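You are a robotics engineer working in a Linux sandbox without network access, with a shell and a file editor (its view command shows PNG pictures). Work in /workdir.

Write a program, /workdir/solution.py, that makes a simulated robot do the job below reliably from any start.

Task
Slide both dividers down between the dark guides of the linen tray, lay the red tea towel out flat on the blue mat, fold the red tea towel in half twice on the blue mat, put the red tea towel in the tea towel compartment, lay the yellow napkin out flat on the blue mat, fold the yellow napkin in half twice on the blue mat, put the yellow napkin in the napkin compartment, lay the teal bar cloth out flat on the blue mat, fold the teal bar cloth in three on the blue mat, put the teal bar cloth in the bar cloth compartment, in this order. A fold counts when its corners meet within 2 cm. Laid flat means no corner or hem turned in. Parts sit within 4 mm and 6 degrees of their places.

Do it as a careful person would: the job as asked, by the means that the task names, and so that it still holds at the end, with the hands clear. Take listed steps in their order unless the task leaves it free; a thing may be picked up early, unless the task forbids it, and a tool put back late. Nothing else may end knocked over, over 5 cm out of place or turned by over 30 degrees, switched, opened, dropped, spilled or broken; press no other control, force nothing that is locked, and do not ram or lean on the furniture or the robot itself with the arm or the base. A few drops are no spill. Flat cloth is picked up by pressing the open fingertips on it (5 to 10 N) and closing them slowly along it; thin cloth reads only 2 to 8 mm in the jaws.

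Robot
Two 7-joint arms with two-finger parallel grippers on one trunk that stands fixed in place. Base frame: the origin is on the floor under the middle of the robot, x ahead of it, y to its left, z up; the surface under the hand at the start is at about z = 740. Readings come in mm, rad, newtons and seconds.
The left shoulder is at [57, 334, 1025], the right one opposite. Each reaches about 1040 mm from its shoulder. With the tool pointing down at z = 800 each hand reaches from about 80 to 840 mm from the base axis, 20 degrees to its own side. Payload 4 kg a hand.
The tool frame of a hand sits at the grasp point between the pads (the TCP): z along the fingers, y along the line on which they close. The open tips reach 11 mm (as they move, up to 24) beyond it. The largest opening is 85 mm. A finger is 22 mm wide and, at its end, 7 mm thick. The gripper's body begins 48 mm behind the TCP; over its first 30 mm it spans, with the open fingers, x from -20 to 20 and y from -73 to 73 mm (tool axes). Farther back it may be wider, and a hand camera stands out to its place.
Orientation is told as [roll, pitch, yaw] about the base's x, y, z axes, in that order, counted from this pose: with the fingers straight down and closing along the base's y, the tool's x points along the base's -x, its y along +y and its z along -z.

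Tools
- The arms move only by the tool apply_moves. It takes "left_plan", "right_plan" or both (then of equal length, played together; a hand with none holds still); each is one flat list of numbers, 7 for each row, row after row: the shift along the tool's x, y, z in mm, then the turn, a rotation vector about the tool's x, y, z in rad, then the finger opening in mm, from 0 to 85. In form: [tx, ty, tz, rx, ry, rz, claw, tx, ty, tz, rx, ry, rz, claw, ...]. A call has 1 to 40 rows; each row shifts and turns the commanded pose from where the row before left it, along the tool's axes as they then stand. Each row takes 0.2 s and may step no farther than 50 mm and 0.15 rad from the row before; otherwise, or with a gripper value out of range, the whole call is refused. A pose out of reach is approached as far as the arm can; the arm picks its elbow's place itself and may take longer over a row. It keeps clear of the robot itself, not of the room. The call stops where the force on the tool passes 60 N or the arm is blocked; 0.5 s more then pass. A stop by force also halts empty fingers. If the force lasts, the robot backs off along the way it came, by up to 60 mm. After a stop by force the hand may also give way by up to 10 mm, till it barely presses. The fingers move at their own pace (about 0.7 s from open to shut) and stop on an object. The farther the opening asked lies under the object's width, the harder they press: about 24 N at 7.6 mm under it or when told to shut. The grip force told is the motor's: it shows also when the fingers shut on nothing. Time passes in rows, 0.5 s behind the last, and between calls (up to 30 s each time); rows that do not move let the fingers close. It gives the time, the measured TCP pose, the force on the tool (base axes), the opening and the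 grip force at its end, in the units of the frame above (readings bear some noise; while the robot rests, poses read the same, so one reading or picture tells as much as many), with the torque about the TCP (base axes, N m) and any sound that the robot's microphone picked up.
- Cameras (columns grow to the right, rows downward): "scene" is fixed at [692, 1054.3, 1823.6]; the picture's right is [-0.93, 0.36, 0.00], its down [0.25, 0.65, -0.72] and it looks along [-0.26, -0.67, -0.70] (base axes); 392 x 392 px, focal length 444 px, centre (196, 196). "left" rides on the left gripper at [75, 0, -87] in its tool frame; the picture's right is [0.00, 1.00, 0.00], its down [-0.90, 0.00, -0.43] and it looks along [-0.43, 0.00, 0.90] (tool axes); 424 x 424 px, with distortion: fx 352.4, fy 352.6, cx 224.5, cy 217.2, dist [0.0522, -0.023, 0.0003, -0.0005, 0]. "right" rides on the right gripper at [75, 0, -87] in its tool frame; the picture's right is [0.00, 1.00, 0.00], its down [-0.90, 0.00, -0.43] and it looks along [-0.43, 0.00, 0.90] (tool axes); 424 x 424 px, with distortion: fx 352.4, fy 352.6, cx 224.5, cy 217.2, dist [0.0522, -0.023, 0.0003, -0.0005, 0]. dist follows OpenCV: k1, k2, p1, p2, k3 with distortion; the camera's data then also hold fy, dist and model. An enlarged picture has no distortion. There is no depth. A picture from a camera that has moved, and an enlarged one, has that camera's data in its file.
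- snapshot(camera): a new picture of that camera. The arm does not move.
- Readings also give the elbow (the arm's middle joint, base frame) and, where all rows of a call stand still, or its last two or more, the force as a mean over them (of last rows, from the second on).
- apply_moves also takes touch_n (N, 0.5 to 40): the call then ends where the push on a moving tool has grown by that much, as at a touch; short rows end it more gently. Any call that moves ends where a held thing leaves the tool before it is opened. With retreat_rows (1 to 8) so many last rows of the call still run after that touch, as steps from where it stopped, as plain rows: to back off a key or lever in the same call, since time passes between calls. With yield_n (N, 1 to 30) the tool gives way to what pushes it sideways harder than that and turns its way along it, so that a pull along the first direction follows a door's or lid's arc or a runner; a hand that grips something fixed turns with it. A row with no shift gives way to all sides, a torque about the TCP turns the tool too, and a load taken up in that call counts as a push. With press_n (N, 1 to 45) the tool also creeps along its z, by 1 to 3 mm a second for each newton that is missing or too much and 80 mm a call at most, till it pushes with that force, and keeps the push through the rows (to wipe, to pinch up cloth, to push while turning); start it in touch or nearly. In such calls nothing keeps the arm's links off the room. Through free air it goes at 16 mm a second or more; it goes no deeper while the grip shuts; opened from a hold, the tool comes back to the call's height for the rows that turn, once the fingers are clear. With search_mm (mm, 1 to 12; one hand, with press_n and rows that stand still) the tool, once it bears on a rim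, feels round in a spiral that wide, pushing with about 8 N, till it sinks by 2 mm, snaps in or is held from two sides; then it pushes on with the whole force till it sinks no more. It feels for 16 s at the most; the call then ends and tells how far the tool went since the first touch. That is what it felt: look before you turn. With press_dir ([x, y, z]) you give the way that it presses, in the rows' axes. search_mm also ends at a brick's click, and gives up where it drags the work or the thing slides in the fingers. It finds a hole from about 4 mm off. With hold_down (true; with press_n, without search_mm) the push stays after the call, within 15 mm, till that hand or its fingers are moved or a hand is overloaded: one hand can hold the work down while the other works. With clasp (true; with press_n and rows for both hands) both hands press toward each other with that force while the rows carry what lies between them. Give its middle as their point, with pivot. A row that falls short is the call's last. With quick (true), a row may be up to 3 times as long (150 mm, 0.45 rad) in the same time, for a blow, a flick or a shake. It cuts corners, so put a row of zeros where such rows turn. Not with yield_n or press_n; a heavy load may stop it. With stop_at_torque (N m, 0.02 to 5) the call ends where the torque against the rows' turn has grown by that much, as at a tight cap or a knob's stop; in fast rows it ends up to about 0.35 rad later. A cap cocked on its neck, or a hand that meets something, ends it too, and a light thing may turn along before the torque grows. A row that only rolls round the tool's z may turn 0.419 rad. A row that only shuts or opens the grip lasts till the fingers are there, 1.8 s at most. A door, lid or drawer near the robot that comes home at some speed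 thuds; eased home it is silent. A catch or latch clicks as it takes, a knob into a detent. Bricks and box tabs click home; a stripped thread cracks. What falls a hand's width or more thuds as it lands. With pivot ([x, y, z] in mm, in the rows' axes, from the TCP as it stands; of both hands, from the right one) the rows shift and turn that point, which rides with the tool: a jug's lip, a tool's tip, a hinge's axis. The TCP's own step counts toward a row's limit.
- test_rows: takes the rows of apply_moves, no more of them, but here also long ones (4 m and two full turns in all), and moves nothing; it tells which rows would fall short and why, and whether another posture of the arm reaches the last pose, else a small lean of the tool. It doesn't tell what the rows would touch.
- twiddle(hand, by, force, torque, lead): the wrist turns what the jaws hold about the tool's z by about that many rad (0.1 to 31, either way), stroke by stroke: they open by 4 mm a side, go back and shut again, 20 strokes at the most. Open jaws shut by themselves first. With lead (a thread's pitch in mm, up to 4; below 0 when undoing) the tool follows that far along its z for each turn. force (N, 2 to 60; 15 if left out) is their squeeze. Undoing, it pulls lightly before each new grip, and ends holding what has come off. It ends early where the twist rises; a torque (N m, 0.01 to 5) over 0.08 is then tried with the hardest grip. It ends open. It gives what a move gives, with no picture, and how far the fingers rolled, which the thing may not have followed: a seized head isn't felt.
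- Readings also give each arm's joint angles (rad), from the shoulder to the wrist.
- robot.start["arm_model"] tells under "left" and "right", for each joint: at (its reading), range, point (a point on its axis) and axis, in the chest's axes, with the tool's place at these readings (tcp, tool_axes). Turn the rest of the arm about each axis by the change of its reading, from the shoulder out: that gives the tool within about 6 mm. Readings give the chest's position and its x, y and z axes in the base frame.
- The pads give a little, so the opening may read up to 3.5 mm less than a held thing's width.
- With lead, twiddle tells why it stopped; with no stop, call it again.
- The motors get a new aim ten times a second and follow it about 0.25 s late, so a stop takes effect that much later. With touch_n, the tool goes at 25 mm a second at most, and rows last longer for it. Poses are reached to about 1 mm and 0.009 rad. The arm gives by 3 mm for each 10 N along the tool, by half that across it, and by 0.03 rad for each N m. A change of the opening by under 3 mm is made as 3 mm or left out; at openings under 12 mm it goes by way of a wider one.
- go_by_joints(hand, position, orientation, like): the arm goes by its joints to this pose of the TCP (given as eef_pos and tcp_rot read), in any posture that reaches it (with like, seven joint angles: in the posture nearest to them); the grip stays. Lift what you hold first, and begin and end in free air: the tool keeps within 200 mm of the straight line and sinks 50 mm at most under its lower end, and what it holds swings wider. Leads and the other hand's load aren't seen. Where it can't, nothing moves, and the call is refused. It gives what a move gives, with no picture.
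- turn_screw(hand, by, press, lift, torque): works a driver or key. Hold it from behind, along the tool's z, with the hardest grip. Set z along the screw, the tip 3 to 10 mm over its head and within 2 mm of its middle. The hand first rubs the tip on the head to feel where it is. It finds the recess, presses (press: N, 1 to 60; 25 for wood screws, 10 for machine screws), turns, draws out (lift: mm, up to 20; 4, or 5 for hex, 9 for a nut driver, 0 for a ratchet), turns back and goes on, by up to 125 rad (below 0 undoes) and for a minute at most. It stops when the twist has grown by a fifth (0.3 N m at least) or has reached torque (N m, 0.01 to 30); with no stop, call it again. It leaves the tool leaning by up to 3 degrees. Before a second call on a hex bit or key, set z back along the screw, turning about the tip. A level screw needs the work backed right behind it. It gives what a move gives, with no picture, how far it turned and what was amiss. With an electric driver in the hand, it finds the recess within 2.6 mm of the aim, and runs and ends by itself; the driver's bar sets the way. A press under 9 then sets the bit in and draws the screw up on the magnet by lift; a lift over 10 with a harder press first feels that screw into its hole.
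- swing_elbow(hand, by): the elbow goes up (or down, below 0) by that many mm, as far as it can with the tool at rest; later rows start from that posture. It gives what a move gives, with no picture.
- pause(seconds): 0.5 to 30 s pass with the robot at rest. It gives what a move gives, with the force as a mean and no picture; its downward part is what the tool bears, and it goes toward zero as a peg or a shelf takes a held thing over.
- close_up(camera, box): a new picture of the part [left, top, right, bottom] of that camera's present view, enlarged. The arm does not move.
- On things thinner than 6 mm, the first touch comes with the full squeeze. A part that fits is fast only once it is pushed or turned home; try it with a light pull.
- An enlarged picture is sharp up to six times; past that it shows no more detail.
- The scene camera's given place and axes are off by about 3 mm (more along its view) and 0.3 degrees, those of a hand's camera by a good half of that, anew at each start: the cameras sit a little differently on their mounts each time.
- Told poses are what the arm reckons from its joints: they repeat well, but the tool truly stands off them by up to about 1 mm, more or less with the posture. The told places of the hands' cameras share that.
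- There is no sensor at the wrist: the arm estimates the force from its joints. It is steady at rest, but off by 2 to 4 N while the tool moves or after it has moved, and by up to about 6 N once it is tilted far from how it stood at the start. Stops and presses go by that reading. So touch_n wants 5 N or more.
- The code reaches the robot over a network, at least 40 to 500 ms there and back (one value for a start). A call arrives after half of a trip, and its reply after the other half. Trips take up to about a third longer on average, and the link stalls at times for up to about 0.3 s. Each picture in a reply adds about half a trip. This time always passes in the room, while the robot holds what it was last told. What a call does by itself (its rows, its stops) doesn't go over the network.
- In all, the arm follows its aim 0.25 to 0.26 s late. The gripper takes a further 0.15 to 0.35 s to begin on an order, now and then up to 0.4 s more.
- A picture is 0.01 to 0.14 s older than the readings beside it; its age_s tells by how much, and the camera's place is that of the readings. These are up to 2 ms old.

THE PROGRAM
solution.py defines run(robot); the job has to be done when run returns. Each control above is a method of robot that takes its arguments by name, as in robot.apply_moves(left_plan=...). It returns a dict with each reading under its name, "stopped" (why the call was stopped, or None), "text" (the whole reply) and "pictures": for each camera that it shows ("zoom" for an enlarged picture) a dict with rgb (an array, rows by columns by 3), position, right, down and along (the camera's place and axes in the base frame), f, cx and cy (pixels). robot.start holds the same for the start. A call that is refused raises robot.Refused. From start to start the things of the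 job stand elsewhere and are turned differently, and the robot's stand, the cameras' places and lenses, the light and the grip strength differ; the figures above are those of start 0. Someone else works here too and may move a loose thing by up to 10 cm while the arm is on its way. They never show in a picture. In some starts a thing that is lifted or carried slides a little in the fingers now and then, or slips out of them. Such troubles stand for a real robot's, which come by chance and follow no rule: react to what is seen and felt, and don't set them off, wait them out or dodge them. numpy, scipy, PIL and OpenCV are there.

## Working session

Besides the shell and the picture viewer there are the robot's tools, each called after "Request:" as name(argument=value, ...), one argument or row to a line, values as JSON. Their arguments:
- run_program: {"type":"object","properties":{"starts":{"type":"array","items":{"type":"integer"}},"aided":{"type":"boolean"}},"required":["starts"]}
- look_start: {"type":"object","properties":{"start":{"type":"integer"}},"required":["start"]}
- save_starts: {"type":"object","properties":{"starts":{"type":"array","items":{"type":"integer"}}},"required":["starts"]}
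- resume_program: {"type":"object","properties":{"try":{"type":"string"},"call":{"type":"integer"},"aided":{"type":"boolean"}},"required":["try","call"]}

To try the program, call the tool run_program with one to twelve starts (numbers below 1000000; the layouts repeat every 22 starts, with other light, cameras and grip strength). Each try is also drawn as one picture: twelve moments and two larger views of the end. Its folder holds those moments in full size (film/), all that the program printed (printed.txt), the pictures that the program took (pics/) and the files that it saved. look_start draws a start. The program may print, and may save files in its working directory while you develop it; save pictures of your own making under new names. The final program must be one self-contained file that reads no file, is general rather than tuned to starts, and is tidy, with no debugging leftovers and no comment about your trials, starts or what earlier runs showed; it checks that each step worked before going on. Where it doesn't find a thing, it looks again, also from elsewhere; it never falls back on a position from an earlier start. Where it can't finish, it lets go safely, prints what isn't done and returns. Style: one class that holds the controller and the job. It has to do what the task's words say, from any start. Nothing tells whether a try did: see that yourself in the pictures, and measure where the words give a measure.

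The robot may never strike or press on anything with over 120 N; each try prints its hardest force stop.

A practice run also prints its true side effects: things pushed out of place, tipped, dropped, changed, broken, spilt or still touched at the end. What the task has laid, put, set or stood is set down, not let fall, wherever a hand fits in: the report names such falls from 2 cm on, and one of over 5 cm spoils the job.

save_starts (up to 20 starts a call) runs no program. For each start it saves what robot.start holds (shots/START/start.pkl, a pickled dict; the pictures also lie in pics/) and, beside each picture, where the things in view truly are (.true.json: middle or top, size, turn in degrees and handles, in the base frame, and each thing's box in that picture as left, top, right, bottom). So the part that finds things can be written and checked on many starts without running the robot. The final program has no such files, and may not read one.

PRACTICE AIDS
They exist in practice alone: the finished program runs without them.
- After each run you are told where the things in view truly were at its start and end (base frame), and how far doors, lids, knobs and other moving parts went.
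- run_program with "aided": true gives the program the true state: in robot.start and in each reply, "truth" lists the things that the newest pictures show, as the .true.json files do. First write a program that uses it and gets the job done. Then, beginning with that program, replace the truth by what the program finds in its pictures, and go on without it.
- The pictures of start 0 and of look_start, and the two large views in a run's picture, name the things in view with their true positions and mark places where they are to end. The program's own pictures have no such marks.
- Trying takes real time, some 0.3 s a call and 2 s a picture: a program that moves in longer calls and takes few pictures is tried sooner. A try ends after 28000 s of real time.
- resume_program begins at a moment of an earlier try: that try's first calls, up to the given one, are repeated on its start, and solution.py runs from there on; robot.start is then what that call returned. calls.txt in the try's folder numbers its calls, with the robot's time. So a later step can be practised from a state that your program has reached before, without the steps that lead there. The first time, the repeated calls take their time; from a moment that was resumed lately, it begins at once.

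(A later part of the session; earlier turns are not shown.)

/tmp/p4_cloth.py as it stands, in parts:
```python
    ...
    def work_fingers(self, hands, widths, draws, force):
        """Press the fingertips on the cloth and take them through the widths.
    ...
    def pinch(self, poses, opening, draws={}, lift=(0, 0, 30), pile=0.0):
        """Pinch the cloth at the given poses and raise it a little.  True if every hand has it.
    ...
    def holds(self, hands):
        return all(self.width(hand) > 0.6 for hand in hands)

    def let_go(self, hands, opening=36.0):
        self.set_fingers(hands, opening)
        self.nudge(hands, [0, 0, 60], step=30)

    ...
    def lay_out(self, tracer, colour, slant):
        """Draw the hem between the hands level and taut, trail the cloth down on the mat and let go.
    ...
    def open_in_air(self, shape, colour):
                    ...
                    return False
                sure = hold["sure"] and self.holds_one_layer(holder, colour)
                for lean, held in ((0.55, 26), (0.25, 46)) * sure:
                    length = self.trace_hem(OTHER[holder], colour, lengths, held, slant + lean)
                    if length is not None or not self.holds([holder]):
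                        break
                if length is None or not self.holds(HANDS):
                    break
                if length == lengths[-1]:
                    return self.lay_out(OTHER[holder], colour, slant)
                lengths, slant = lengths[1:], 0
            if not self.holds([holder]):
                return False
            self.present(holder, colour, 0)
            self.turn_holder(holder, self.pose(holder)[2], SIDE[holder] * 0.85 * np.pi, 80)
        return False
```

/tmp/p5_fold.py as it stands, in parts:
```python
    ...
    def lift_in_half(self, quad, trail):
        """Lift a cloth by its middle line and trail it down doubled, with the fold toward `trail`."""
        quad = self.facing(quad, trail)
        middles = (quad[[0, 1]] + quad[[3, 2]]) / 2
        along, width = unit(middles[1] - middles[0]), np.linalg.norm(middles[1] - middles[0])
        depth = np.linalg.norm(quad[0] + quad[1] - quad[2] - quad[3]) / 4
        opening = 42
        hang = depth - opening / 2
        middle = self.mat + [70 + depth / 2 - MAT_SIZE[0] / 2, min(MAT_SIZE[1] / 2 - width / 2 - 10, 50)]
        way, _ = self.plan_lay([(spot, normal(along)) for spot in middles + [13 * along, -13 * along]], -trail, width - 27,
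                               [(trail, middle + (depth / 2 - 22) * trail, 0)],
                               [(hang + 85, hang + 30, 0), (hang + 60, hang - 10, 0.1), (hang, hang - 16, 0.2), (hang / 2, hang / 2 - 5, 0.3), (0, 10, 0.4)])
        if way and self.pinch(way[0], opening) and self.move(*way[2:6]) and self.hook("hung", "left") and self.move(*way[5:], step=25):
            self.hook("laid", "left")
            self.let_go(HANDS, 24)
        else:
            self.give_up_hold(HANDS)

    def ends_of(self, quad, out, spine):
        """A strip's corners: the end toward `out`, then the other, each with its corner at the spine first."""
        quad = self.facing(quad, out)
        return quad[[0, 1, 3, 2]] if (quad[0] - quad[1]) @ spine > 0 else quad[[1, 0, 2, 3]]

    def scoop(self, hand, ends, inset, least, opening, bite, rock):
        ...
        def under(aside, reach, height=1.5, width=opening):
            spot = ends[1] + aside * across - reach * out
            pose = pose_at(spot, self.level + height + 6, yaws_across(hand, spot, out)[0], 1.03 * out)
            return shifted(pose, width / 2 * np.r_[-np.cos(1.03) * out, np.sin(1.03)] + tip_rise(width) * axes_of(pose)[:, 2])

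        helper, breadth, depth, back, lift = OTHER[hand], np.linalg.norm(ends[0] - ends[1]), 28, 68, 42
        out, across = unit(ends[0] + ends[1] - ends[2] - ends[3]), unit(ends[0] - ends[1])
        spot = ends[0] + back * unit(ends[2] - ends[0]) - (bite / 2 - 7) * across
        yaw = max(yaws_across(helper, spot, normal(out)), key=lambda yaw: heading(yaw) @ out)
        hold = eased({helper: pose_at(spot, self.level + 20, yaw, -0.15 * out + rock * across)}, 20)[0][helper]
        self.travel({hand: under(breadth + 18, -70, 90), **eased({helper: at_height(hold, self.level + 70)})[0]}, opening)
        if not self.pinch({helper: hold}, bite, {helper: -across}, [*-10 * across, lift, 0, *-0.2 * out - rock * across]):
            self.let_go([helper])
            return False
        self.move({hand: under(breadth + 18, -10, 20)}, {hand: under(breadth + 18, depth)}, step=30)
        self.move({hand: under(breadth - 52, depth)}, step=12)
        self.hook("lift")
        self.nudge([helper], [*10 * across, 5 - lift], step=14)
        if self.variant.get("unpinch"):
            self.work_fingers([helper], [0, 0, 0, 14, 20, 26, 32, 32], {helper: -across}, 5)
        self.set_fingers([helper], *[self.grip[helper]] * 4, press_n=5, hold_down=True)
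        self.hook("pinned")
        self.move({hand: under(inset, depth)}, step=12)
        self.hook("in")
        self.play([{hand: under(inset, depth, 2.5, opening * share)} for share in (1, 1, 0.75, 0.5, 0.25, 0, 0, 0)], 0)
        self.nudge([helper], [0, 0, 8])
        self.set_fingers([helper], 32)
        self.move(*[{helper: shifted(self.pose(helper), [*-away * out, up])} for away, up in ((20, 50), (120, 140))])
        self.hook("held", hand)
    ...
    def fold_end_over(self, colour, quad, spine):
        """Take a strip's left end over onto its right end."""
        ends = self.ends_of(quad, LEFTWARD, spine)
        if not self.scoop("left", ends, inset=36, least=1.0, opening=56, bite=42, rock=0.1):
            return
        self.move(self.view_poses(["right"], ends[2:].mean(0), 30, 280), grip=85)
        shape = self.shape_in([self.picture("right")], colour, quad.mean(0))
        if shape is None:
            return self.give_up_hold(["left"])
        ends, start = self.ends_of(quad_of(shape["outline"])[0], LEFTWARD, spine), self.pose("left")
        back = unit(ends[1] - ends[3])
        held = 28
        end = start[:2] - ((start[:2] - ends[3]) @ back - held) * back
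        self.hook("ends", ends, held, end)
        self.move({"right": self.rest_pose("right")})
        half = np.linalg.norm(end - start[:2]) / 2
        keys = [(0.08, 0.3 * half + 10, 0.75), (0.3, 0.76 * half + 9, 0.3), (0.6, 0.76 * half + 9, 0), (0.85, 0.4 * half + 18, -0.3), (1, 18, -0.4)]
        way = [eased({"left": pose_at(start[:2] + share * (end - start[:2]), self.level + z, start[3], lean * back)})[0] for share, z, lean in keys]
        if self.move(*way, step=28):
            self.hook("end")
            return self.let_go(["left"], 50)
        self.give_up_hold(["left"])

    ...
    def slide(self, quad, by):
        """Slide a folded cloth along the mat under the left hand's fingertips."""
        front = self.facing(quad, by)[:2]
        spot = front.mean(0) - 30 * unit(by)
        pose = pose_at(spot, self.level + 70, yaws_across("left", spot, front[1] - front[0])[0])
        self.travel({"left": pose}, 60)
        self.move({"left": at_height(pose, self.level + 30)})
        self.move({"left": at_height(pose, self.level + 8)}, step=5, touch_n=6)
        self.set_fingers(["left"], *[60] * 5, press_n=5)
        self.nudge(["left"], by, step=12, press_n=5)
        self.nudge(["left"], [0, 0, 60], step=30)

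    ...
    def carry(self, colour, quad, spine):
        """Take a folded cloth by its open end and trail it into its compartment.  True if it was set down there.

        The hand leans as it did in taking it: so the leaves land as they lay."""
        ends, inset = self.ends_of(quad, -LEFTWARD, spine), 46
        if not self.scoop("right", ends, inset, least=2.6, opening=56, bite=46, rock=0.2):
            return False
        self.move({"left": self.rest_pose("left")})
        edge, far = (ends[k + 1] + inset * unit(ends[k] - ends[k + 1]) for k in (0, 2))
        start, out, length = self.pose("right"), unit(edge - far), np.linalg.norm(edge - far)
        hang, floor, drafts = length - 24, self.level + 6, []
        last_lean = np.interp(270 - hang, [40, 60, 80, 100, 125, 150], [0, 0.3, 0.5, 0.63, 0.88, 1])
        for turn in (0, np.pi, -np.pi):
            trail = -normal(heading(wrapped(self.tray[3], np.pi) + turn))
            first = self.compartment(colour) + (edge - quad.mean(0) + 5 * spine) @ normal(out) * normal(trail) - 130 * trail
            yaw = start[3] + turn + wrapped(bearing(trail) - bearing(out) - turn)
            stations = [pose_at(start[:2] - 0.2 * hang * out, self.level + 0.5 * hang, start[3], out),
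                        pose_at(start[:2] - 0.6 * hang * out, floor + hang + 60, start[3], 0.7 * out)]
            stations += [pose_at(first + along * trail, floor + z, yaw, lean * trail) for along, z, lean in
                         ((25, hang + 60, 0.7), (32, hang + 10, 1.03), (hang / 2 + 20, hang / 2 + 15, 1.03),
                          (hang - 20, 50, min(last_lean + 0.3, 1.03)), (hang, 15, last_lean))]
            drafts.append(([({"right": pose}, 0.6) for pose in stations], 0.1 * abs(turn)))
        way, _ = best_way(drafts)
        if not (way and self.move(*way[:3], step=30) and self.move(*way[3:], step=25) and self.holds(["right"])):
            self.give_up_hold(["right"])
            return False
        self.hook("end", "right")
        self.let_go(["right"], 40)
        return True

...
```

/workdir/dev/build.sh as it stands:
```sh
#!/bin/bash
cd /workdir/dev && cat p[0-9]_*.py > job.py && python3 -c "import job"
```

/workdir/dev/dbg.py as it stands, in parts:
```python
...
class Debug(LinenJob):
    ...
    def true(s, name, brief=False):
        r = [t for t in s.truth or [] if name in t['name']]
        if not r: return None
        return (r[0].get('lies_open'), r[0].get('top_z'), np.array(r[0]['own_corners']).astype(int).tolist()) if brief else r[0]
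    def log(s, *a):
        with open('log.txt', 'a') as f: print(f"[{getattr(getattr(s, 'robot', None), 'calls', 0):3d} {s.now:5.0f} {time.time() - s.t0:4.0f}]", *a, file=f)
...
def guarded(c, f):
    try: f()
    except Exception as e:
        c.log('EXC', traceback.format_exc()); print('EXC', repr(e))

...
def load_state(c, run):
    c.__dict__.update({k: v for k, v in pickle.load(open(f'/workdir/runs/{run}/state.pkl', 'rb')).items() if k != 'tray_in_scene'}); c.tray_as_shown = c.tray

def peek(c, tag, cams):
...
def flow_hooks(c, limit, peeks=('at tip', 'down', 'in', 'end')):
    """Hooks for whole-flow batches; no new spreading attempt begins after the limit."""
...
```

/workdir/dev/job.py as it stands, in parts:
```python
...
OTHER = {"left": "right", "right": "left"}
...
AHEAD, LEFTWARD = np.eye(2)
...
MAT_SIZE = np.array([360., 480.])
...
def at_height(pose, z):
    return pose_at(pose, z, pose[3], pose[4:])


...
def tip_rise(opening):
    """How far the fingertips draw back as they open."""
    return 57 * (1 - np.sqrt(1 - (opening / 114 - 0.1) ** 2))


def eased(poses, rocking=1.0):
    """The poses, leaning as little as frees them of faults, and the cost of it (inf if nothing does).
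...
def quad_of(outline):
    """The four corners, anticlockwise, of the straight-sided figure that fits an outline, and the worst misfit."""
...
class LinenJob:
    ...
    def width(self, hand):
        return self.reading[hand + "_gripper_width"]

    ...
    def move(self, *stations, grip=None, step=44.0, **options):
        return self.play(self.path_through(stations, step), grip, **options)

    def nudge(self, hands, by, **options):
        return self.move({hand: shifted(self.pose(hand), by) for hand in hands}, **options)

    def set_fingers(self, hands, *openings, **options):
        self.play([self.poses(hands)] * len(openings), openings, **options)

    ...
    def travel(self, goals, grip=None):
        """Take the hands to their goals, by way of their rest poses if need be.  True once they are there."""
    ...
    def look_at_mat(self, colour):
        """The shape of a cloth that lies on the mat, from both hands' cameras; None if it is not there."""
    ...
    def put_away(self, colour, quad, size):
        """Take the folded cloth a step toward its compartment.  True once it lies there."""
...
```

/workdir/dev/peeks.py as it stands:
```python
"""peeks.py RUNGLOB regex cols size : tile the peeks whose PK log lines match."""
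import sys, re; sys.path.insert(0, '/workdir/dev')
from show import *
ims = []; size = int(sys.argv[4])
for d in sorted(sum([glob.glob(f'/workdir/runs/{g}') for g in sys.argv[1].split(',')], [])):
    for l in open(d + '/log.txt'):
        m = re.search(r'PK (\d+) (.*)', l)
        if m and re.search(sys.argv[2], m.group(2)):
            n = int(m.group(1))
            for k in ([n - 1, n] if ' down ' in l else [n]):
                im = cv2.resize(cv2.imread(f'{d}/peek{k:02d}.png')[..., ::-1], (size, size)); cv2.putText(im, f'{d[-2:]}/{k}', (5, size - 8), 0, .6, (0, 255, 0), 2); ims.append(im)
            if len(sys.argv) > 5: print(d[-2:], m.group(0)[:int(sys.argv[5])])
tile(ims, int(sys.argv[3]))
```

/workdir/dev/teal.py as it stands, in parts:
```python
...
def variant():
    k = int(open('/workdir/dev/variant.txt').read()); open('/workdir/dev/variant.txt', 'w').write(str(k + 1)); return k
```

```bash
cd /workdir/dev; python3 - <<'EOF'
def sub(f, a, b):
    s = open(f).read(); assert s.count(a) == 1, (f, a, s.count(a)); open(f, 'w').write(s.replace(a, b))
# fold 1 landing
sub('p5_fold.py', "        middle = self.mat + [70 + depth / 2 - MAT_SIZE[0] / 2, min(MAT_SIZE[1] / 2 - width / 2 - 10, 50)]\n",
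    "        middle = np.array([max(self.mat[0] - 110, 385) + depth / 2, self.mat[1] + min(MAT_SIZE[1] / 2 - width / 2 - 10, 50)])\n")
# scoop
sub('p5_fold.py', '''        self.travel({hand: under(breadth + 18, -70, 90), **eased({helper: at_height(hold, self.level + 70)})[0]}, opening)
        if not self.pinch({helper: hold}, bite, {helper: -across}, [*-10 * across, lift, 0, *-0.2 * out - rock * across]):
            self.let_go([helper])
            return False
''', '''        if not self.travel({hand: under(breadth + 18, -70, 90), **eased({helper: at_height(hold, self.level + 70)})[0]}, opening):
            return False
        if not self.pinch({helper: hold}, bite, {helper: -across}, [*-10 * across, lift, 0, *-0.2 * out - rock * across]):
            self.let_go([helper])
            return False
''')
sub('p5_fold.py', '''        if self.variant.get("unpinch"):
            self.work_fingers([helper], [0, 0, 0, 14, 20, 26, 32, 32], {helper: -across}, 5)
''', '')
sub('p5_fold.py', "bite=42, rock=0.1)", "bite=42, rock=self.variant.get('rock2', 0.03))")
sub('p5_fold.py', "bite=46, rock=0.2)", "bite=self.variant.get('bite', 46), rock=self.variant.get('rock', 0.05))")
sub('p5_fold.py', "ends, inset = self.ends_of(quad, -LEFTWARD, spine), 46", "ends, inset = self.ends_of(quad, -LEFTWARD, spine), self.variant.get('inset', 38)")
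sub('p5_fold.py', '''        self.move({"left": at_height(pose, self.level + 8)}, step=5, touch_n=6)
        self.set_fingers(["left"], *[60] * 5, press_n=5)
        self.nudge(["left"], by, step=12, press_n=5)
''', '''        self.move({"left": at_height(pose, self.level + 3 - tip_rise(60))}, step=5, touch_n=8)
        self.set_fingers(["left"], *[60] * 6, press_n=7)
        self.nudge(["left"], by, step=12, press_n=7)
''')
# lay_out failure
sub('p4_cloth.py', '''                if length == lengths[-1]:
                    return self.lay_out(OTHER[holder], colour, slant)
                lengths, slant = lengths[1:], 0
            if not self.holds([holder]):
                return False
''', '''                if length == lengths[-1]:
                    if self.lay_out(OTHER[holder], colour, slant):
                        return True
                    break
                lengths, slant = lengths[1:], 0
            holder = next((hand for hand in (holder, OTHER[holder]) if self.holds([hand])), None)
            if holder is None:
                return False
''')
EOF
./build.sh; grep -n "carry\b" ../runs/063_start119/log.txt | head; sed -n '/> carry yellow/,/RES put/p' ../runs/063_start119/log.txt | cut -c1-230 | head -70; sed -n '/> carry yellow/,/RES stage/p' ../runs/063_start109/log.txt | cut -c1-230 | head -40
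```

```text
257:[200   380  675] > carry yellow [[308.18  60.02]
281:[215   406  733] PK 10 carry in r w56.4 c1 [-45, 33, -23] (0.25, 778.0, [[301, -64, 743], [327, -65, 755], [299, -71, 744], [296, -70, 743]])
291:[223   422  791] PK 11 carry end r w2.9 c1 [-45, -11, -21] (0.26, 785.0, [[407, -394, 750], [432, -399, 785], [408, -415, 757], [410, -416, 749]])
294:[225   425  800] < carry True
[200   380  675] > carry yellow [[308.18  60.02]
 [326.53 -73.61]
 [460.06 -63.73]
 [453.25  71.55]] [1. 0.]
[200   380  675] > scoop right [[460.06 -63.73]
 [326.53 -73.61]
 [453.25  71.55]
 [308.18  60.02]] 46
[201   387  678]     . apply 19  l[444   8 836] w56.0 F[ 0.6 -0.7  0.1] j[ 0.7  0.7  0.2  1.6 -0.4  1.  -1.9] r[ 485 -134  873] w56.4 F[0.1 2.6 1.3] j[-0.2  0.8 -0.1  1.8 -1.1  1.1  1. ]
[201   387  678] > pinch {left: [440.68   3.01 762.     4.81   0.19   0.16]} 46 {left: [-1.   -0.07]} [-9.97, -0.74, 42, 0, -0.22, 0.18]
[202   388  679]     . apply 3  l[445   6 831] w46.0 F[ 1.2 -0.7 -0.1] j[ 0.7  0.7  0.2  1.6 -0.4  1.  -1.9] r[ 485 -135  873] w56.4 F[0.4 2.6 1.3] j[-0.2  0.8 -0.1  1.8 -1.1  1.1  1. ]
[203   389  680]     . apply 1  l[447   7 798] w46.0 F[ 1.3 -1.3  0.9] j[ 0.7  0.8  0.2  1.6 -0.5  0.9 -1.9]
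[204   390  681]     . apply 5 {'touch_n': 7} l[445   7 772] w46.0 F[ 0.6 -0.4  0.2] j[ 0.6  0.8  0.2  1.6 -0.5  0.9 -1.9]
[205   394  691]     . apply 14 {'press_n': 10} l[425   5 768] w2.3 F[ 3.3 -1.3 10.1] j[ 0.7  0.8  0.2  1.7 -0.5  0.8 -1.9]
[206   396  695]     . apply 3  l[406   9 806] w2.3 F[ 1.  -0.7  0. ] j[ 0.5  0.6 -0.   2.  -0.7  0.4 -1.6]
[206   396  695] < pinch True
[207   398  701]     . apply 6  r[476 -37 784] w56.4 F[-1.1  0.3  3.6] j[-0.1  1.  -0.2  1.9 -1.3  0.9  1.2]
[208   400  707]     . apply 6  r[413 -44 783] w56.0 F[11.2  4.9 -0.4] j[-0.1  1.  -0.3  2.1 -1.4  0.8  1.5]
[209   400  708] PK 8 scoop lift l w2.3 c1 [-51, -68, 57] (0.21, 813.0, [[315, -72, 743], [335, -73, 747], [306, -77, 744], [305, -78, 743]])
[210   401  714]     . apply 3  l[416  10 771] w2.3 F[-0.4 -0.1  5.4] j[ 0.5  0.7 -0.1  2.  -0.7  0.3 -1.5]
[211   404  721]     . apply 8 {'press_n': 5} l[431  12 770] w32.8 F[-0.7 -0.4  5.1] j[ 0.5  0.7 -0.1  2.  -0.7  0.3 -1.5]
[212   405  725]     . apply 4 {'press_n': 5} l[431  11 770] w32.8 F[-0.5  0.1  5.4] j[ 0.5  0.7 -0.1  2.  -0.7  0.3 -1.5]
[213   405  726] PK 9 scoop pinned l w32.8 c1 [-61, -107, 21] (0.25, 786.0, [[308, -70, 743], [331, -70, 747], [302, -76, 744], [300, -76, 743]])
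[214   406  732]     . apply 3  r[370 -45 784] w56.4 F[0.3 2.5 0.7] j[-0.2  1.  -0.3  2.2 -1.5  0.8  1.6]
[215   406  733] PK 10 carry in r w56.4 c1 [-45, 33, -23] (0.25, 778.0, [[301, -64, 743], [327, -65, 755], [299, -71, 744], [296, -70, 743]])
[216   409  740]     . apply 8  r[372 -62 763] w2.9 F[0.6 3.9 2.9] j[-0.2  1.1 -0.2  2.2 -1.5  0.8  1.7]
[217   410  744]     . apply 1  l[431  12 776] w32.4 F[-0.2 -0.9 -0.7] j[ 0.5  0.7 -0.1  2.  -0.7  0.4 -1.6]
[218   411  747]     . apply 1  l[431  12 776] w32.4 F[-0.1 -0.9 -0.7] j[ 0.5  0.7 -0.1  2.  -0.7  0.4 -1.6]
[219   413  754]     . apply 6  l[420 132 916] w32.4 F[0.5 0.5 0.3] j[ 0.3  0.3  0.1  2.  -0.5  0.8 -1.5]
[219   413  754] RES held right 2.9 37.8
[219   413  754] < scoop True
[220   415  763]     . apply 8  l[ 400  410 1066] w32.4 F[ 0.6 -2.4 -0.1] j[ 0.1  0.1  0.4  1.7 -0.   1.4 -1.3]
[221   420  780]     . apply 19  r[ 476 -318  937] w2.9 F[0.9 2.9 1.1] j[-0.2  0.6  0.3  1.7 -0.8  1.4  0.8]
[222   422  790]     . apply 10  r[ 476 -409  777] w2.9 F[-0.1  3.9  0.7] j[-0.5  1.1  0.2  1.5 -0.9  1.5  1.2]
[223   422  791] PK 11 carry end r w2.9 c1 [-45, -11, -21] (0.26, 785.0, [[407, -394, 750], [432, -399, 785], [408, -415, 757], [410, -416, 749]])
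[224   424  796]     . apply 1  r[ 476 -406  780] w39.3 F[-0.5  7.6  7.2] j[-0.5  1.1  0.2  1.5 -0.9  1.5  1.2]
[225   425  800]     . apply 2  r[ 476 -408  837] w40.0 F[0.1 2.7 0.5] j[-0.5  1.   0.3  1.5 -0.9  1.6  1.2]
[225   425  800] < carry True
[225   425  800] > is_put_away yellow [137.5 137.5]
[226   429  805]     . apply 17  l[ 400  410 1066] w32.4 F[ 1.  -1.5 -0.3] j[ 0.1  0.1  0.3  1.7 -0.   1.4 -1.3] r[ 495 -457 1027] w85.2 F[0.9 0.1 0.1] j[ 0.3  0.5  1.   1.5 -0.4  1.4 -0.9]
[227   429  805] RES put yellow 6.51 [13.5 16.5] 1.09 (0.27, 771.0, [[407, -394, 749], [434, -412, 766], [408, -417, 749], [407, -416, 749]]) spread 32.0
[205   433  787] > carry yellow [[317.74  59.52]
 [330.24 -76.3 ]
 [470.67 -61.02]
 [456.22  76.2 ]] [1. 0.]
[205   433  787] > scoop right [[470.67 -61.02]
 [330.24 -76.3 ]
 [456.22  76.2 ]
 [317.74  59.52]] 46
[206   440  791]     . apply 19  l[453  10 837] w56.3 F[-0.6 -0.8  1.1] j[ 0.6  0.7  0.1  1.5 -0.4  1.  -2. ] r[ 496 -133  872] w56.3 F[0.6 0.2 0.6] j[-0.7  1.1 -1.   1.8 -0.3  0.7  0.4]
[206   440  791] > pinch {left: [447.64   4.88 762.     4.81   0.18   0.17]} 46 {left: [-0.99 -0.11]} [-9.94, -1.08, 42, 0, -0.22, 0.18]
[207   442  792]     . apply 3  l[452   9 831] w46.4 F[ 0.5 -1.4  0.8] j[ 0.6  0.7  0.1  1.5 -0.4  1.  -2. ] r[ 496 -133  872] w56.3 F[0.7 0.  0.4] j[-0.7  1.1 -1.   1.8 -0.3  0.7  0.4]
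[208   443  793]     . apply 1  l[452   9 797] w46.4 F[-0.3 -1.   1.6] j[ 0.6  0.8  0.1  1.6 -0.4  0.9 -1.9]
[209   445  794]     . apply 5 {'touch_n': 7} l[453   9 773] w46.4 F[ 0.4 -0.3  0.4] j[ 0.6  0.8  0.1  1.6 -0.4  0.8 -1.9]
[210   449  807]     . apply 14 {'press_n': 10} l[432   6 769] w3.5 F[ 3.1 -0.5 10. ] j[ 0.6  0.8  0.1  1.6 -0.4  0.8 -1.9]
[211   451  813]     . apply 3  l[415  10 807] w1.9 F[ 0.  -1.4 -0.3] j[ 0.5  0.6 -0.1  2.  -0.6  0.4 -1.7]
[211   451  813] < pinch True
[212   454  820]     . apply 6  r[487 -34 785] w56.3 F[-1.  -0.8 -0.4] j[-0.5  1.3 -0.9  1.8 -0.3  0.4  0.4]
[213   456  827]     . apply 6  r[416 -41 785] w56.3 F[-1.1  0.4  1.2] j[-0.6  1.3 -1.   2.  -0.3  0.2  0.5]
[214   456  829] PK 8 scoop lift l w1.9 c1 [-30, -104, 49] (0.24, 802.0, [[318, -71, 750], [318, -54, 748], [298, -59, 743], [297, -60, 744]])
[215   458  834]     . apply 3  l[424  11 771] w1.9 F[-1.7  0.2  3.9] j[ 0.4  0.7 -0.2  2.  -0.6  0.3 -1.6]
[216   460  840]     . apply 4 {'press_n': 5} l[424  10 771] w1.9 F[-1.6  0.4  4.6] j[ 0.4  0.7 -0.2  2.  -0.6  0.3 -1.6]
[217   460  841] PK 9 scoop pinned l w1.9 c1 [-42, -114, 15] (0.24, 776.0, [[317, -71, 750], [316, -54, 748], [297, -59, 743], [297, -60, 744]])
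[218   462  848]     . apply 4  r[374 -47 784] w56.0 F[-0.3 -0.3  2.8] j[-0.6  1.4 -1.   2.2 -0.3  0.1  0.5]
[219   462  851] PK 10 carry in r w56.0 c1 [-62, 28, -2] (0.25, 779.0, [[311, -64, 752], [312, -48, 749], [289, -49, 743], [289, -50, 744]])
[220   465  861]     . apply 8  r[375 -63 763] w1.6 F[0.5 1.1 2.6] j[-0.7  1.4 -0.9  2.1 -0.2  0.1  0.6]
[221   466  866]     . apply 1  l[424  10 777] w1.9 F[ 0.2 -0.1  0. ] j[ 0.4  0.7 -0.2  2.  -0.6  0.3 -1.7]
[222   468  872]     . apply 1  l[424  10 777] w32.0 F[ 0.4 -0.1  0.1] j[ 0.4  0.7 -0.2  2.  -0.6  0.3 -1.7]
[223   470  880]     . apply 6  l[412 130 917] w32.0 F[-0.5 -1.   0.1] j[ 0.2  0.3 -0.   2.  -0.5  0.7 -1.6]
[223   470  880] RES held right 1.6 42.3
[224   473  888]     . apply 7  r[373 -46 784] w56.0 F[ 0.3 -1.8 -0.3] j[-0.6  1.4 -1.   2.2 -0.3  0.1  0.5]
[225   475  892]     . apply 8  r[ 381 -134  862] w56.0 F[-0.3 -0.6 -0.1] j[-0.9  1.1 -1.   2.2 -0.3  0.5  0.5]
[225   475  892] < scoop False
[225   475  892] < carry False
[225   475  892] < put_away False
[225   475  892] > look_at_mat yellow
[226   480  895]     . apply 18  l[ 439  141 1097] w85.1 F[0.7 0.6 0.2] j[ 0.5  0.3  0.   1.4 -0.   1.5 -2. ] r[ 441 -119 1097] w85.1 F[ 0.4 -1.3 -0.4] j[ 0.2  0.3 -0.4  1.3  0.1  1.5 -2.2]
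[228   480  897]   T (0.27, 767.0, [[314, -72, 750], [313, -55, 748], [289, -57, 743], [288, -58, 744]])
[228   480  897]   Q [[286, -64], [430, -92], [450, 44], [317, 72]] sides [140. 147. 137. 136.] misfit 8.2 blunt [7.3 9.8 1.  3.1]
[228   480  897] RES stage yellow 2 (0.27, 767.0, [[314, -72, 750], [313, -55, 748], [289, -57, 743], [288, -58, 744]]) pairs [17. 17.  1.  1.] spread 30.0
[229   480  898] > carry yellow [[285.95 -63.72]
```

```bash
cd /workdir; cat >> dev/dbg.py <<'EOF'

def counter(name='/workdir/dev/count.txt'):
    n = int(open(name).read()) if os.path.exists(name) else 0
    open(name, 'w').write(str(n + 1)); return n
def watch_pinch(c, cam):
    inner = c.work_fingers
    def work_fingers(*a):
        inner(*a); peek(c, 'pinched', [cam]); c.log('PK', c.npeek, 'pinched', c.width(OTHER[cam]), c.true(c.colour, True))
    c.work_fingers = work_fingers
EOF
rm -f dev/count.txt; cat > solution.py <<'EOF'
import sys; sys.path.insert(0, '/workdir/dev')
from dbg import *
def run(robot):
    k = counter(); c = Debug(robot); flow_hooks(c, 9999, peeks=('lift', 'pinned', 'in', 'end')); c.colour = 'yellow'
    load_state(c, '063_start109'); watch_pinch(c, 'right')
    c.variant = [dict(rock=.05), dict(rock=-.03), dict(rock=.05, bite=36)][k]
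    c.log('RES variant', c.variant)
    def go():
        q = quad_of(c.look_at_mat('yellow')['outline'])[0]
        c.put_away('yellow', q, np.array([137.5, 137.5]))
    guarded(c, go)
EOF
```

```text
(no output)
```

Request:
resume_program(
  try="063_start109",
  call=205,
  aided=true,
)

```text
start 109: the program ran to its end; ended at 493 s after 31 calls; force stops 0; side effects: none; picture: runs/065_start109/film.png
truly, at the start (base frame, mm): bamboo divider middle [725.0, -66.0, 766.0], turned -110.0 degrees; bamboo divider middle [772.0, -83.0, 766.0], turned -110.0 degrees; red tea towel middle [671.0, 401.0, 759.0], its own corners [[761.0, 451.0, 741.0], [792.0, 397.0, 741.0], [717.0, 306.0, 763.0], [531.0, 425.0, 741.0]], 26% lying open; blue mat top [440.0, 10.0, 742.0], turned -90.0 degrees; tea towel compartment top [676.0, -410.0, 748.0], turned -90.0 degrees; yellow napkin middle [389.0, 371.0, 756.0], its own corners [[362.0, 441.0, 741.0], [320.0, 310.0, 748.0], [397.0, 317.0, 771.0], [429.0, 441.0, 742.0]], 29% lying open; napkin compartment top [495.0, -410.0, 748.0], turned -90.0 degrees; teal bar cloth middle [732.0, 177.0, 763.0], its own corners [[790.0, 198.0, 743.0], [723.0, 120.0, 743.0], [797.0, 173.0, 754.0], [692.0, 289.0, 746.0]], 26% lying open; bar cloth compartment top [344.0, -410.0, 748.0], turned -90.0 degrees; divider rest middle [748.0, -74.0, 750.0], turned -110.0 degrees; bamboo linen tray middle [525.0, -410.0, 764.0], turned -90.0 degrees
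truly, at the end (base frame, mm): bamboo divider middle [586.0, -407.0, 768.0], turned -90.0 degrees; bamboo divider middle [405.0, -406.0, 768.0], turned -90.0 degrees; red tea towel middle [671.0, 401.0, 759.0], its own corners [[761.0, 451.0, 741.0], [792.0, 397.0, 741.0], [717.0, 306.0, 763.0], [531.0, 425.0, 741.0]], 26% lying open; blue mat top [440.0, 10.0, 742.0], turned -90.0 degrees; tea towel compartment top [676.0, -409.0, 748.0], turned -90.0 degrees; yellow napkin middle [486.0, -352.0, 755.0], its own corners [[439.0, -430.0, 754.0], [431.0, -412.0, 752.0], [432.0, -425.0, 749.0], [432.0, -427.0, 750.0]], 25% lying open; napkin compartment top [495.0, -408.0, 748.0], turned -90.0 degrees; teal bar cloth middle [732.0, 177.0, 763.0], its own corners [[790.0, 198.0, 743.0], [723.0, 120.0, 743.0], [797.0, 173.0, 754.0], [692.0, 289.0, 746.0]], 26% lying open; bar cloth compartment top [344.0, -408.0, 748.0], turned -90.0 degrees; bamboo linen tray middle [525.0, -408.0, 764.0], turned -90.0 degrees
```

Request:
resume_program(
  try="063_start109",
  call=205,
  aided=true,
)

```text
start 109: the program ran to its end; ended at 479 s after 25 calls; force stops 0; side effects: none; picture: runs/066_start109/film.png
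truly, at the start (base frame, mm): bamboo divider middle [725.0, -66.0, 766.0], turned -110.0 degrees; bamboo divider middle [772.0, -83.0, 766.0], turned -110.0 degrees; red tea towel middle [671.0, 401.0, 759.0], its own corners [[761.0, 451.0, 741.0], [792.0, 397.0, 741.0], [717.0, 306.0, 763.0], [531.0, 425.0, 741.0]], 26% lying open; blue mat top [440.0, 10.0, 742.0], turned -90.0 degrees; tea towel compartment top [676.0, -410.0, 748.0], turned -90.0 degrees; yellow napkin middle [389.0, 371.0, 756.0], its own corners [[362.0, 441.0, 741.0], [320.0, 310.0, 748.0], [397.0, 317.0, 771.0], [429.0, 441.0, 742.0]], 29% lying open; napkin compartment top [495.0, -410.0, 748.0], turned -90.0 degrees; teal bar cloth middle [732.0, 177.0, 763.0], its own corners [[790.0, 198.0, 743.0], [723.0, 120.0, 743.0], [797.0, 173.0, 754.0], [692.0, 289.0, 746.0]], 26% lying open; bar cloth compartment top [344.0, -410.0, 748.0], turned -90.0 degrees; divider rest middle [748.0, -74.0, 750.0], turned -110.0 degrees; bamboo linen tray middle [525.0, -410.0, 764.0], turned -90.0 degrees
truly, at the end (base frame, mm): bamboo divider middle [586.0, -407.0, 768.0], turned -90.0 degrees; bamboo divider middle [405.0, -406.0, 768.0], turned -90.0 degrees; red tea towel middle [671.0, 401.0, 759.0], its own corners [[761.0, 451.0, 741.0], [792.0, 397.0, 741.0], [717.0, 306.0, 763.0], [531.0, 425.0, 741.0]], 26% lying open; blue mat top [440.0, 10.0, 742.0], turned -90.0 degrees; tea towel compartment top [676.0, -409.0, 748.0], turned -90.0 degrees; yellow napkin middle [371.0, 10.0, 746.0], its own corners [[304.0, -49.0, 747.0], [307.0, -32.0, 747.0], [275.0, -11.0, 743.0], [274.0, -12.0, 744.0]], 27% lying open; napkin compartment top [495.0, -408.0, 748.0], turned -90.0 degrees; teal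 bar cloth middle [732.0, 177.0, 763.0], its own corners [[790.0, 198.0, 743.0], [723.0, 120.0, 743.0], [797.0, 173.0, 754.0], [692.0, 289.0, 746.0]], 26% lying open; bamboo linen tray middle [525.0, -408.0, 764.0], turned -90.0 degrees; divider rest middle [748.0, -74.0, 750.0], turned -110.0 degrees
```

Request:
resume_program(
  try="063_start109",
  call=205,
  aided=true,
)

```text
start 109: the program ran to its end; ended at 480 s after 25 calls; force stops 0; side effects: none; picture: runs/067_start109/film.png
truly, at the start (base frame, mm): bamboo divider middle [725.0, -66.0, 766.0], turned -110.0 degrees; bamboo divider middle [772.0, -83.0, 766.0], turned -110.0 degrees; red tea towel middle [671.0, 401.0, 759.0], its own corners [[761.0, 451.0, 741.0], [792.0, 397.0, 741.0], [717.0, 306.0, 763.0], [531.0, 425.0, 741.0]], 26% lying open; blue mat top [440.0, 10.0, 742.0], turned -90.0 degrees; tea towel compartment top [676.0, -410.0, 748.0], turned -90.0 degrees; yellow napkin middle [389.0, 371.0, 756.0], its own corners [[362.0, 441.0, 741.0], [320.0, 310.0, 748.0], [397.0, 317.0, 771.0], [429.0, 441.0, 742.0]], 29% lying open; napkin compartment top [495.0, -410.0, 748.0], turned -90.0 degrees; teal bar cloth middle [732.0, 177.0, 763.0], its own corners [[790.0, 198.0, 743.0], [723.0, 120.0, 743.0], [797.0, 173.0, 754.0], [692.0, 289.0, 746.0]], 26% lying open; bar cloth compartment top [344.0, -410.0, 748.0], turned -90.0 degrees; divider rest middle [748.0, -74.0, 750.0], turned -110.0 degrees; bamboo linen tray middle [525.0, -410.0, 764.0], turned -90.0 degrees
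truly, at the end (base frame, mm): bamboo divider middle [586.0, -407.0, 768.0], turned -90.0 degrees; bamboo divider middle [405.0, -406.0, 768.0], turned -90.0 degrees; red tea towel middle [671.0, 401.0, 759.0], its own corners [[761.0, 451.0, 741.0], [792.0, 397.0, 741.0], [717.0, 306.0, 763.0], [531.0, 425.0, 741.0]], 26% lying open; blue mat top [440.0, 10.0, 742.0], turned -90.0 degrees; tea towel compartment top [676.0, -409.0, 748.0], turned -90.0 degrees; yellow napkin middle [375.0, -10.0, 746.0], its own corners [[327.0, -80.0, 747.0], [322.0, -63.0, 746.0], [275.0, -33.0, 743.0], [271.0, -32.0, 744.0]], 29% lying open; napkin compartment top [495.0, -408.0, 748.0], turned -90.0 degrees; teal bar cloth middle [732.0, 177.0, 763.0], its own corners [[790.0, 198.0, 743.0], [723.0, 120.0, 743.0], [797.0, 173.0, 754.0], [692.0, 289.0, 746.0]], 26% lying open; bamboo linen tray middle [525.0, -408.0, 764.0], turned -90.0 degrees; divider rest middle [748.0, -74.0, 750.0], turned -110.0 degrees
```

```bash
cd /workdir; for d in $(ls -d runs/06[5-7]*); do echo $d; grep -E "RES|PK|  T |EXC" $d/log.txt | cut -c1-200; done
```

```text
runs/065_start109
[  0     0    0] RES variant {'rock': 0.05}
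[  3   436    3]   T (0.26, 762.0, [[338, -76, 751], [329, -62, 747], [333, -69, 743], [333, -71, 744]])
[ 10   452   24] PK 1 pinched 3.5 (0.23, 774.0, [[330, -77, 750], [322, -60, 747], [327, -70, 743], [327, -71, 744]])
[ 14   459   44] PK 2 scoop lift l w3.2 c1 [-44, -88, 56] (0.19, 817.0, [[333, -85, 750], [325, -69, 747], [330, -79, 743], [329, -80, 744]])
[ 17   463   56] PK 3 scoop pinned l w3.2 c1 [-57, -104, 23] (0.23, 787.0, [[336, -85, 751], [328, -70, 747], [332, -79, 743], [331, -81, 744]])
[ 19   465   66] PK 4 carry in r w56.3 c1 [-40, 27, -25] (0.22, 788.0, [[334, -77, 770], [327, -65, 761], [327, -75, 752], [328, -76, 753]])
[ 23   474   92] RES held right 2.9 42.7
[ 27   484  133] PK 5 carry end r w2.9 c1 [-37, -1, -23] (0.24, 785.0, [[437, -419, 785], [432, -408, 776], [433, -421, 764], [429, -417, 775]])
[ 31   492  145] RES put yellow -8.66 [-1.13  3.78] 0.93 (0.25, 770.0, [[439, -430, 754], [431, -412, 752], [432, -425, 749], [432, -427, 750]]) spread 20.0
runs/066_start109
[  0     0    0] RES variant {'rock': -0.03}
[  3   436    2]   T (0.26, 762.0, [[338, -76, 751], [329, -62, 747], [333, -69, 743], [333, -71, 744]])
[ 10   453   23] PK 1 pinched 1.6 (0.25, 767.0, [[337, -76, 750], [329, -60, 747], [332, -69, 743], [331, -70, 744]])
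[ 14   460   40] PK 2 scoop lift l w1.6 c1 [-21, -108, 50] (0.24, 801.0, [[316, -65, 748], [311, -47, 745], [298, -52, 743], [298, -53, 744]])
[ 17   464   51] PK 3 scoop pinned l w1.6 c1 [-32, -116, 12] (0.26, 771.0, [[314, -63, 750], [313, -45, 748], [296, -49, 743], [295, -50, 744]])
[ 19   466   59] PK 4 carry in r w56.0 c1 [-54, 19, 16] (0.27, 770.0, [[304, -43, 751], [308, -28, 747], [277, -8, 743], [276, -9, 744]])
[ 23   474   80] RES held right 1.6 42.5
runs/067_start109
[  0     0    0] RES variant {'rock': 0.05, 'bite': 36}
[  3   436    3]   T (0.26, 762.0, [[338, -76, 751], [329, -62, 747], [333, -69, 743], [333, -71, 744]])
[ 10   452   25] PK 1 pinched 1.9 (0.25, 766.0, [[338, -77, 751], [331, -60, 747], [332, -69, 743], [332, -70, 744]])
[ 14   460   43] PK 2 scoop lift l w1.9 c1 [-26, -108, 47] (0.25, 800.0, [[313, -68, 750], [308, -50, 748], [307, -59, 743], [306, -60, 744]])
[ 17   464   54] PK 3 scoop pinned l w1.9 c1 [-39, -118, 18] (0.26, 773.0, [[329, -68, 752], [324, -51, 747], [303, -52, 743], [302, -53, 744]])
[ 19   466   63] PK 4 carry in r w56.0 c1 [-44, 28, -2] (0.27, 772.0, [[325, -61, 757], [322, -46, 749], [279, -24, 743], [276, -22, 743]])
[ 23   475   88] RES held right 1.9 42.9
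```

```bash
cd /workdir; python3 dev/peeks.py '065_*,066_*,067_*' 'pinched|lift|pinned| in|end' 5 330
```

```text
(no output)
```

View /workdir/dev/v.png

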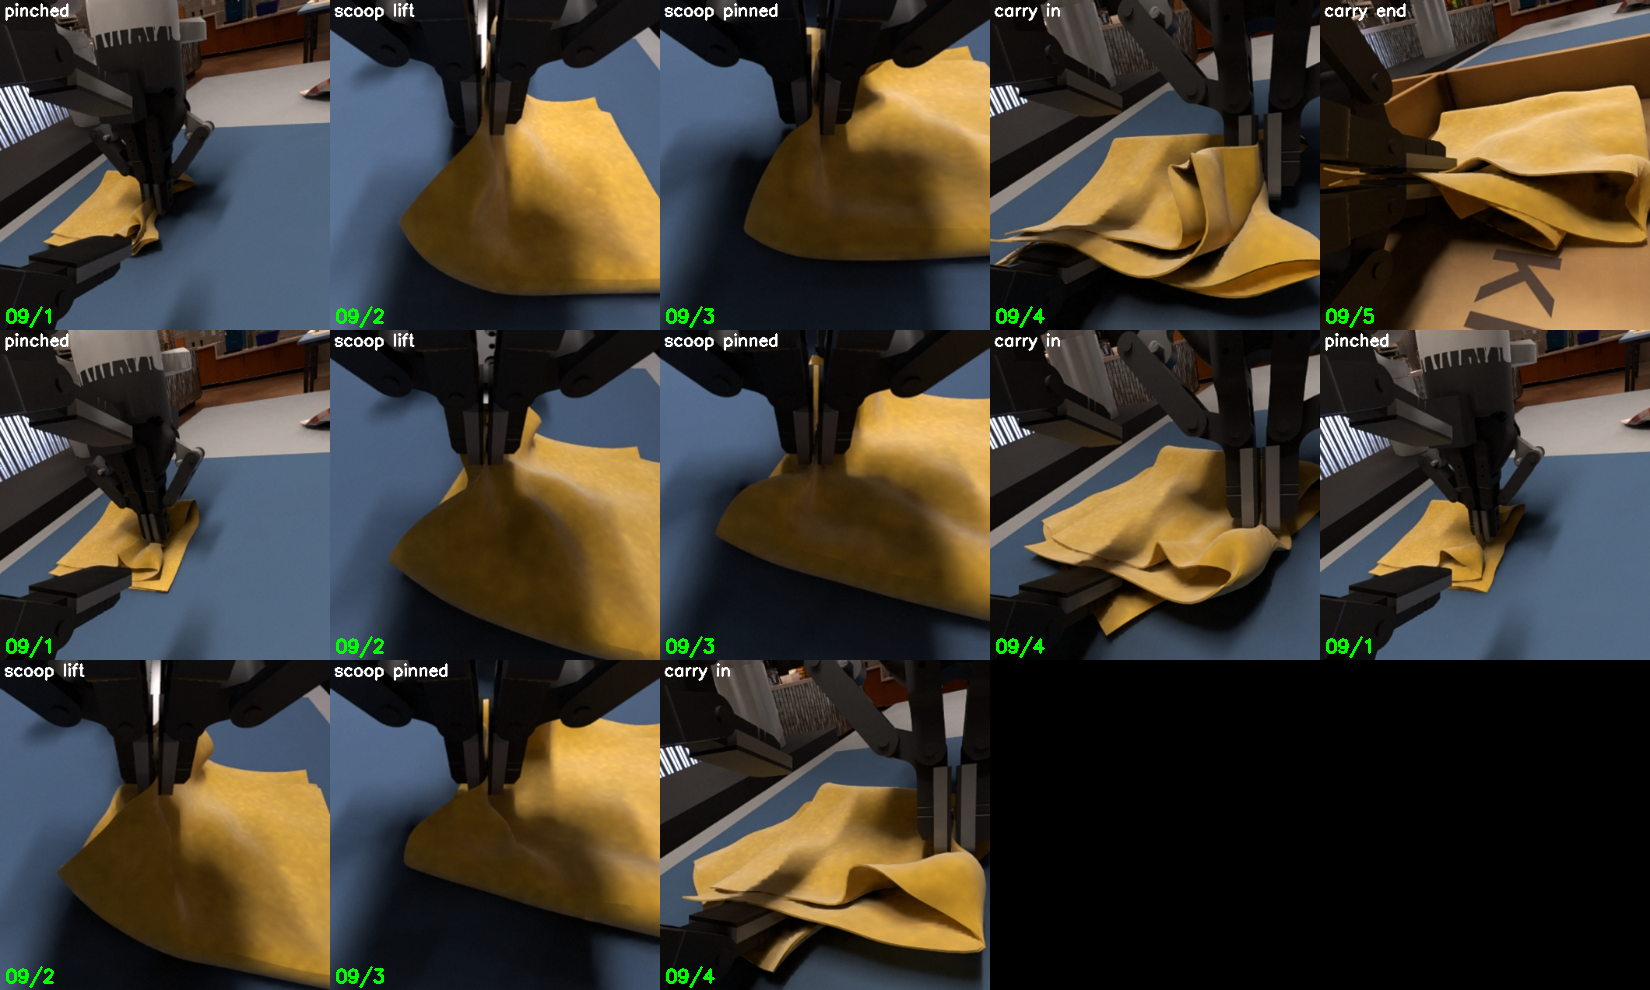

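```bash
cd /workdir; rm -f dev/count.txt; sed -i 's/c.variant = .*/c.variant = [dict(rock=.08, bite=52), dict(rock=.13, bite=52), dict(rock=.08, bite=42)][k]/; s/peeks=(.lift., .pinned., .in., .end.)/peeks=("pinned", "in", "end")/' solution.py; grep -n variant solution.py
```

```text
6:    c.variant = [dict(rock=.08, bite=52), dict(rock=.13, bite=52), dict(rock=.08, bite=42)][k]
7:    c.log('RES variant', c.variant)
```

Request:
resume_program(
  try="063_start109",
  call=205,
  aided=true,
)

```text
start 109: the program ran to its end; ended at 493 s after 30 calls; force stops 0; side effects: none; picture: runs/068_start109/film.png
truly, at the start (base frame, mm): bamboo divider middle [725.0, -66.0, 766.0], turned -110.0 degrees; bamboo divider middle [772.0, -83.0, 766.0], turned -110.0 degrees; red tea towel middle [671.0, 401.0, 759.0], its own corners [[761.0, 451.0, 741.0], [792.0, 397.0, 741.0], [717.0, 306.0, 763.0], [531.0, 425.0, 741.0]], 26% lying open; blue mat top [440.0, 10.0, 742.0], turned -90.0 degrees; tea towel compartment top [676.0, -410.0, 748.0], turned -90.0 degrees; yellow napkin middle [389.0, 371.0, 756.0], its own corners [[362.0, 441.0, 741.0], [320.0, 310.0, 748.0], [397.0, 317.0, 771.0], [429.0, 441.0, 742.0]], 29% lying open; napkin compartment top [495.0, -410.0, 748.0], turned -90.0 degrees; teal bar cloth middle [732.0, 177.0, 763.0], its own corners [[790.0, 198.0, 743.0], [723.0, 120.0, 743.0], [797.0, 173.0, 754.0], [692.0, 289.0, 746.0]], 26% lying open; bar cloth compartment top [344.0, -410.0, 748.0], turned -90.0 degrees; divider rest middle [748.0, -74.0, 750.0], turned -110.0 degrees; bamboo linen tray middle [525.0, -410.0, 764.0], turned -90.0 degrees
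truly, at the end (base frame, mm): bamboo divider middle [586.0, -407.0, 768.0], turned -90.0 degrees; bamboo divider middle [405.0, -406.0, 768.0], turned -90.0 degrees; red tea towel middle [671.0, 401.0, 759.0], its own corners [[761.0, 451.0, 741.0], [792.0, 397.0, 741.0], [717.0, 306.0, 763.0], [531.0, 425.0, 741.0]], 26% lying open; blue mat top [440.0, 10.0, 742.0], turned -90.0 degrees; tea towel compartment top [676.0, -409.0, 748.0], turned -90.0 degrees; yellow napkin middle [483.0, -351.0, 751.0], its own corners [[419.0, -419.0, 756.0], [415.0, -400.0, 752.0], [417.0, -415.0, 749.0], [416.0, -418.0, 750.0]], 26% lying open; napkin compartment top [495.0, -408.0, 748.0], turned -90.0 degrees; teal bar cloth middle [732.0, 177.0, 763.0], its own corners [[790.0, 198.0, 743.0], [723.0, 120.0, 743.0], [797.0, 173.0, 754.0], [692.0, 289.0, 746.0]], 26% lying open; bar cloth compartment top [344.0, -408.0, 748.0], turned -90.0 degrees; bamboo linen tray middle [525.0, -408.0, 764.0], turned -90.0 degrees
```

Request:
resume_program(
  try="063_start109",
  call=205,
  aided=true,
)

```text
start 109: the program ran to its end; ended at 479 s after 24 calls; force stops 0; side effects: none; picture: runs/069_start109/film.png
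truly, at the start (base frame, mm): bamboo divider middle [725.0, -66.0, 766.0], turned -110.0 degrees; bamboo divider middle [772.0, -83.0, 766.0], turned -110.0 degrees; red tea towel middle [671.0, 401.0, 759.0], its own corners [[761.0, 451.0, 741.0], [792.0, 397.0, 741.0], [717.0, 306.0, 763.0], [531.0, 425.0, 741.0]], 26% lying open; blue mat top [440.0, 10.0, 742.0], turned -90.0 degrees; tea towel compartment top [676.0, -410.0, 748.0], turned -90.0 degrees; yellow napkin middle [389.0, 371.0, 756.0], its own corners [[362.0, 441.0, 741.0], [320.0, 310.0, 748.0], [397.0, 317.0, 771.0], [429.0, 441.0, 742.0]], 29% lying open; napkin compartment top [495.0, -410.0, 748.0], turned -90.0 degrees; teal bar cloth middle [732.0, 177.0, 763.0], its own corners [[790.0, 198.0, 743.0], [723.0, 120.0, 743.0], [797.0, 173.0, 754.0], [692.0, 289.0, 746.0]], 26% lying open; bar cloth compartment top [344.0, -410.0, 748.0], turned -90.0 degrees; divider rest middle [748.0, -74.0, 750.0], turned -110.0 degrees; bamboo linen tray middle [525.0, -410.0, 764.0], turned -90.0 degrees
truly, at the end (base frame, mm): bamboo divider middle [586.0, -407.0, 768.0], turned -90.0 degrees; bamboo divider middle [405.0, -406.0, 768.0], turned -90.0 degrees; red tea towel middle [671.0, 401.0, 759.0], its own corners [[761.0, 451.0, 741.0], [792.0, 397.0, 741.0], [717.0, 306.0, 763.0], [531.0, 425.0, 741.0]], 26% lying open; blue mat top [440.0, 10.0, 742.0], turned -90.0 degrees; tea towel compartment top [676.0, -409.0, 748.0], turned -90.0 degrees; yellow napkin middle [375.0, -16.0, 746.0], its own corners [[335.0, -95.0, 744.0], [331.0, -81.0, 759.0], [327.0, -94.0, 743.0], [326.0, -96.0, 744.0]], 26% lying open; napkin compartment top [495.0, -408.0, 748.0], turned -90.0 degrees;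 teal bar cloth middle [732.0, 177.0, 763.0], its own corners [[790.0, 198.0, 743.0], [723.0, 120.0, 743.0], [797.0, 173.0, 754.0], [692.0, 289.0, 746.0]], 26% lying open; bamboo linen tray middle [525.0, -408.0, 764.0], turned -90.0 degrees; divider rest middle [748.0, -74.0, 750.0], turned -110.0 degrees
```

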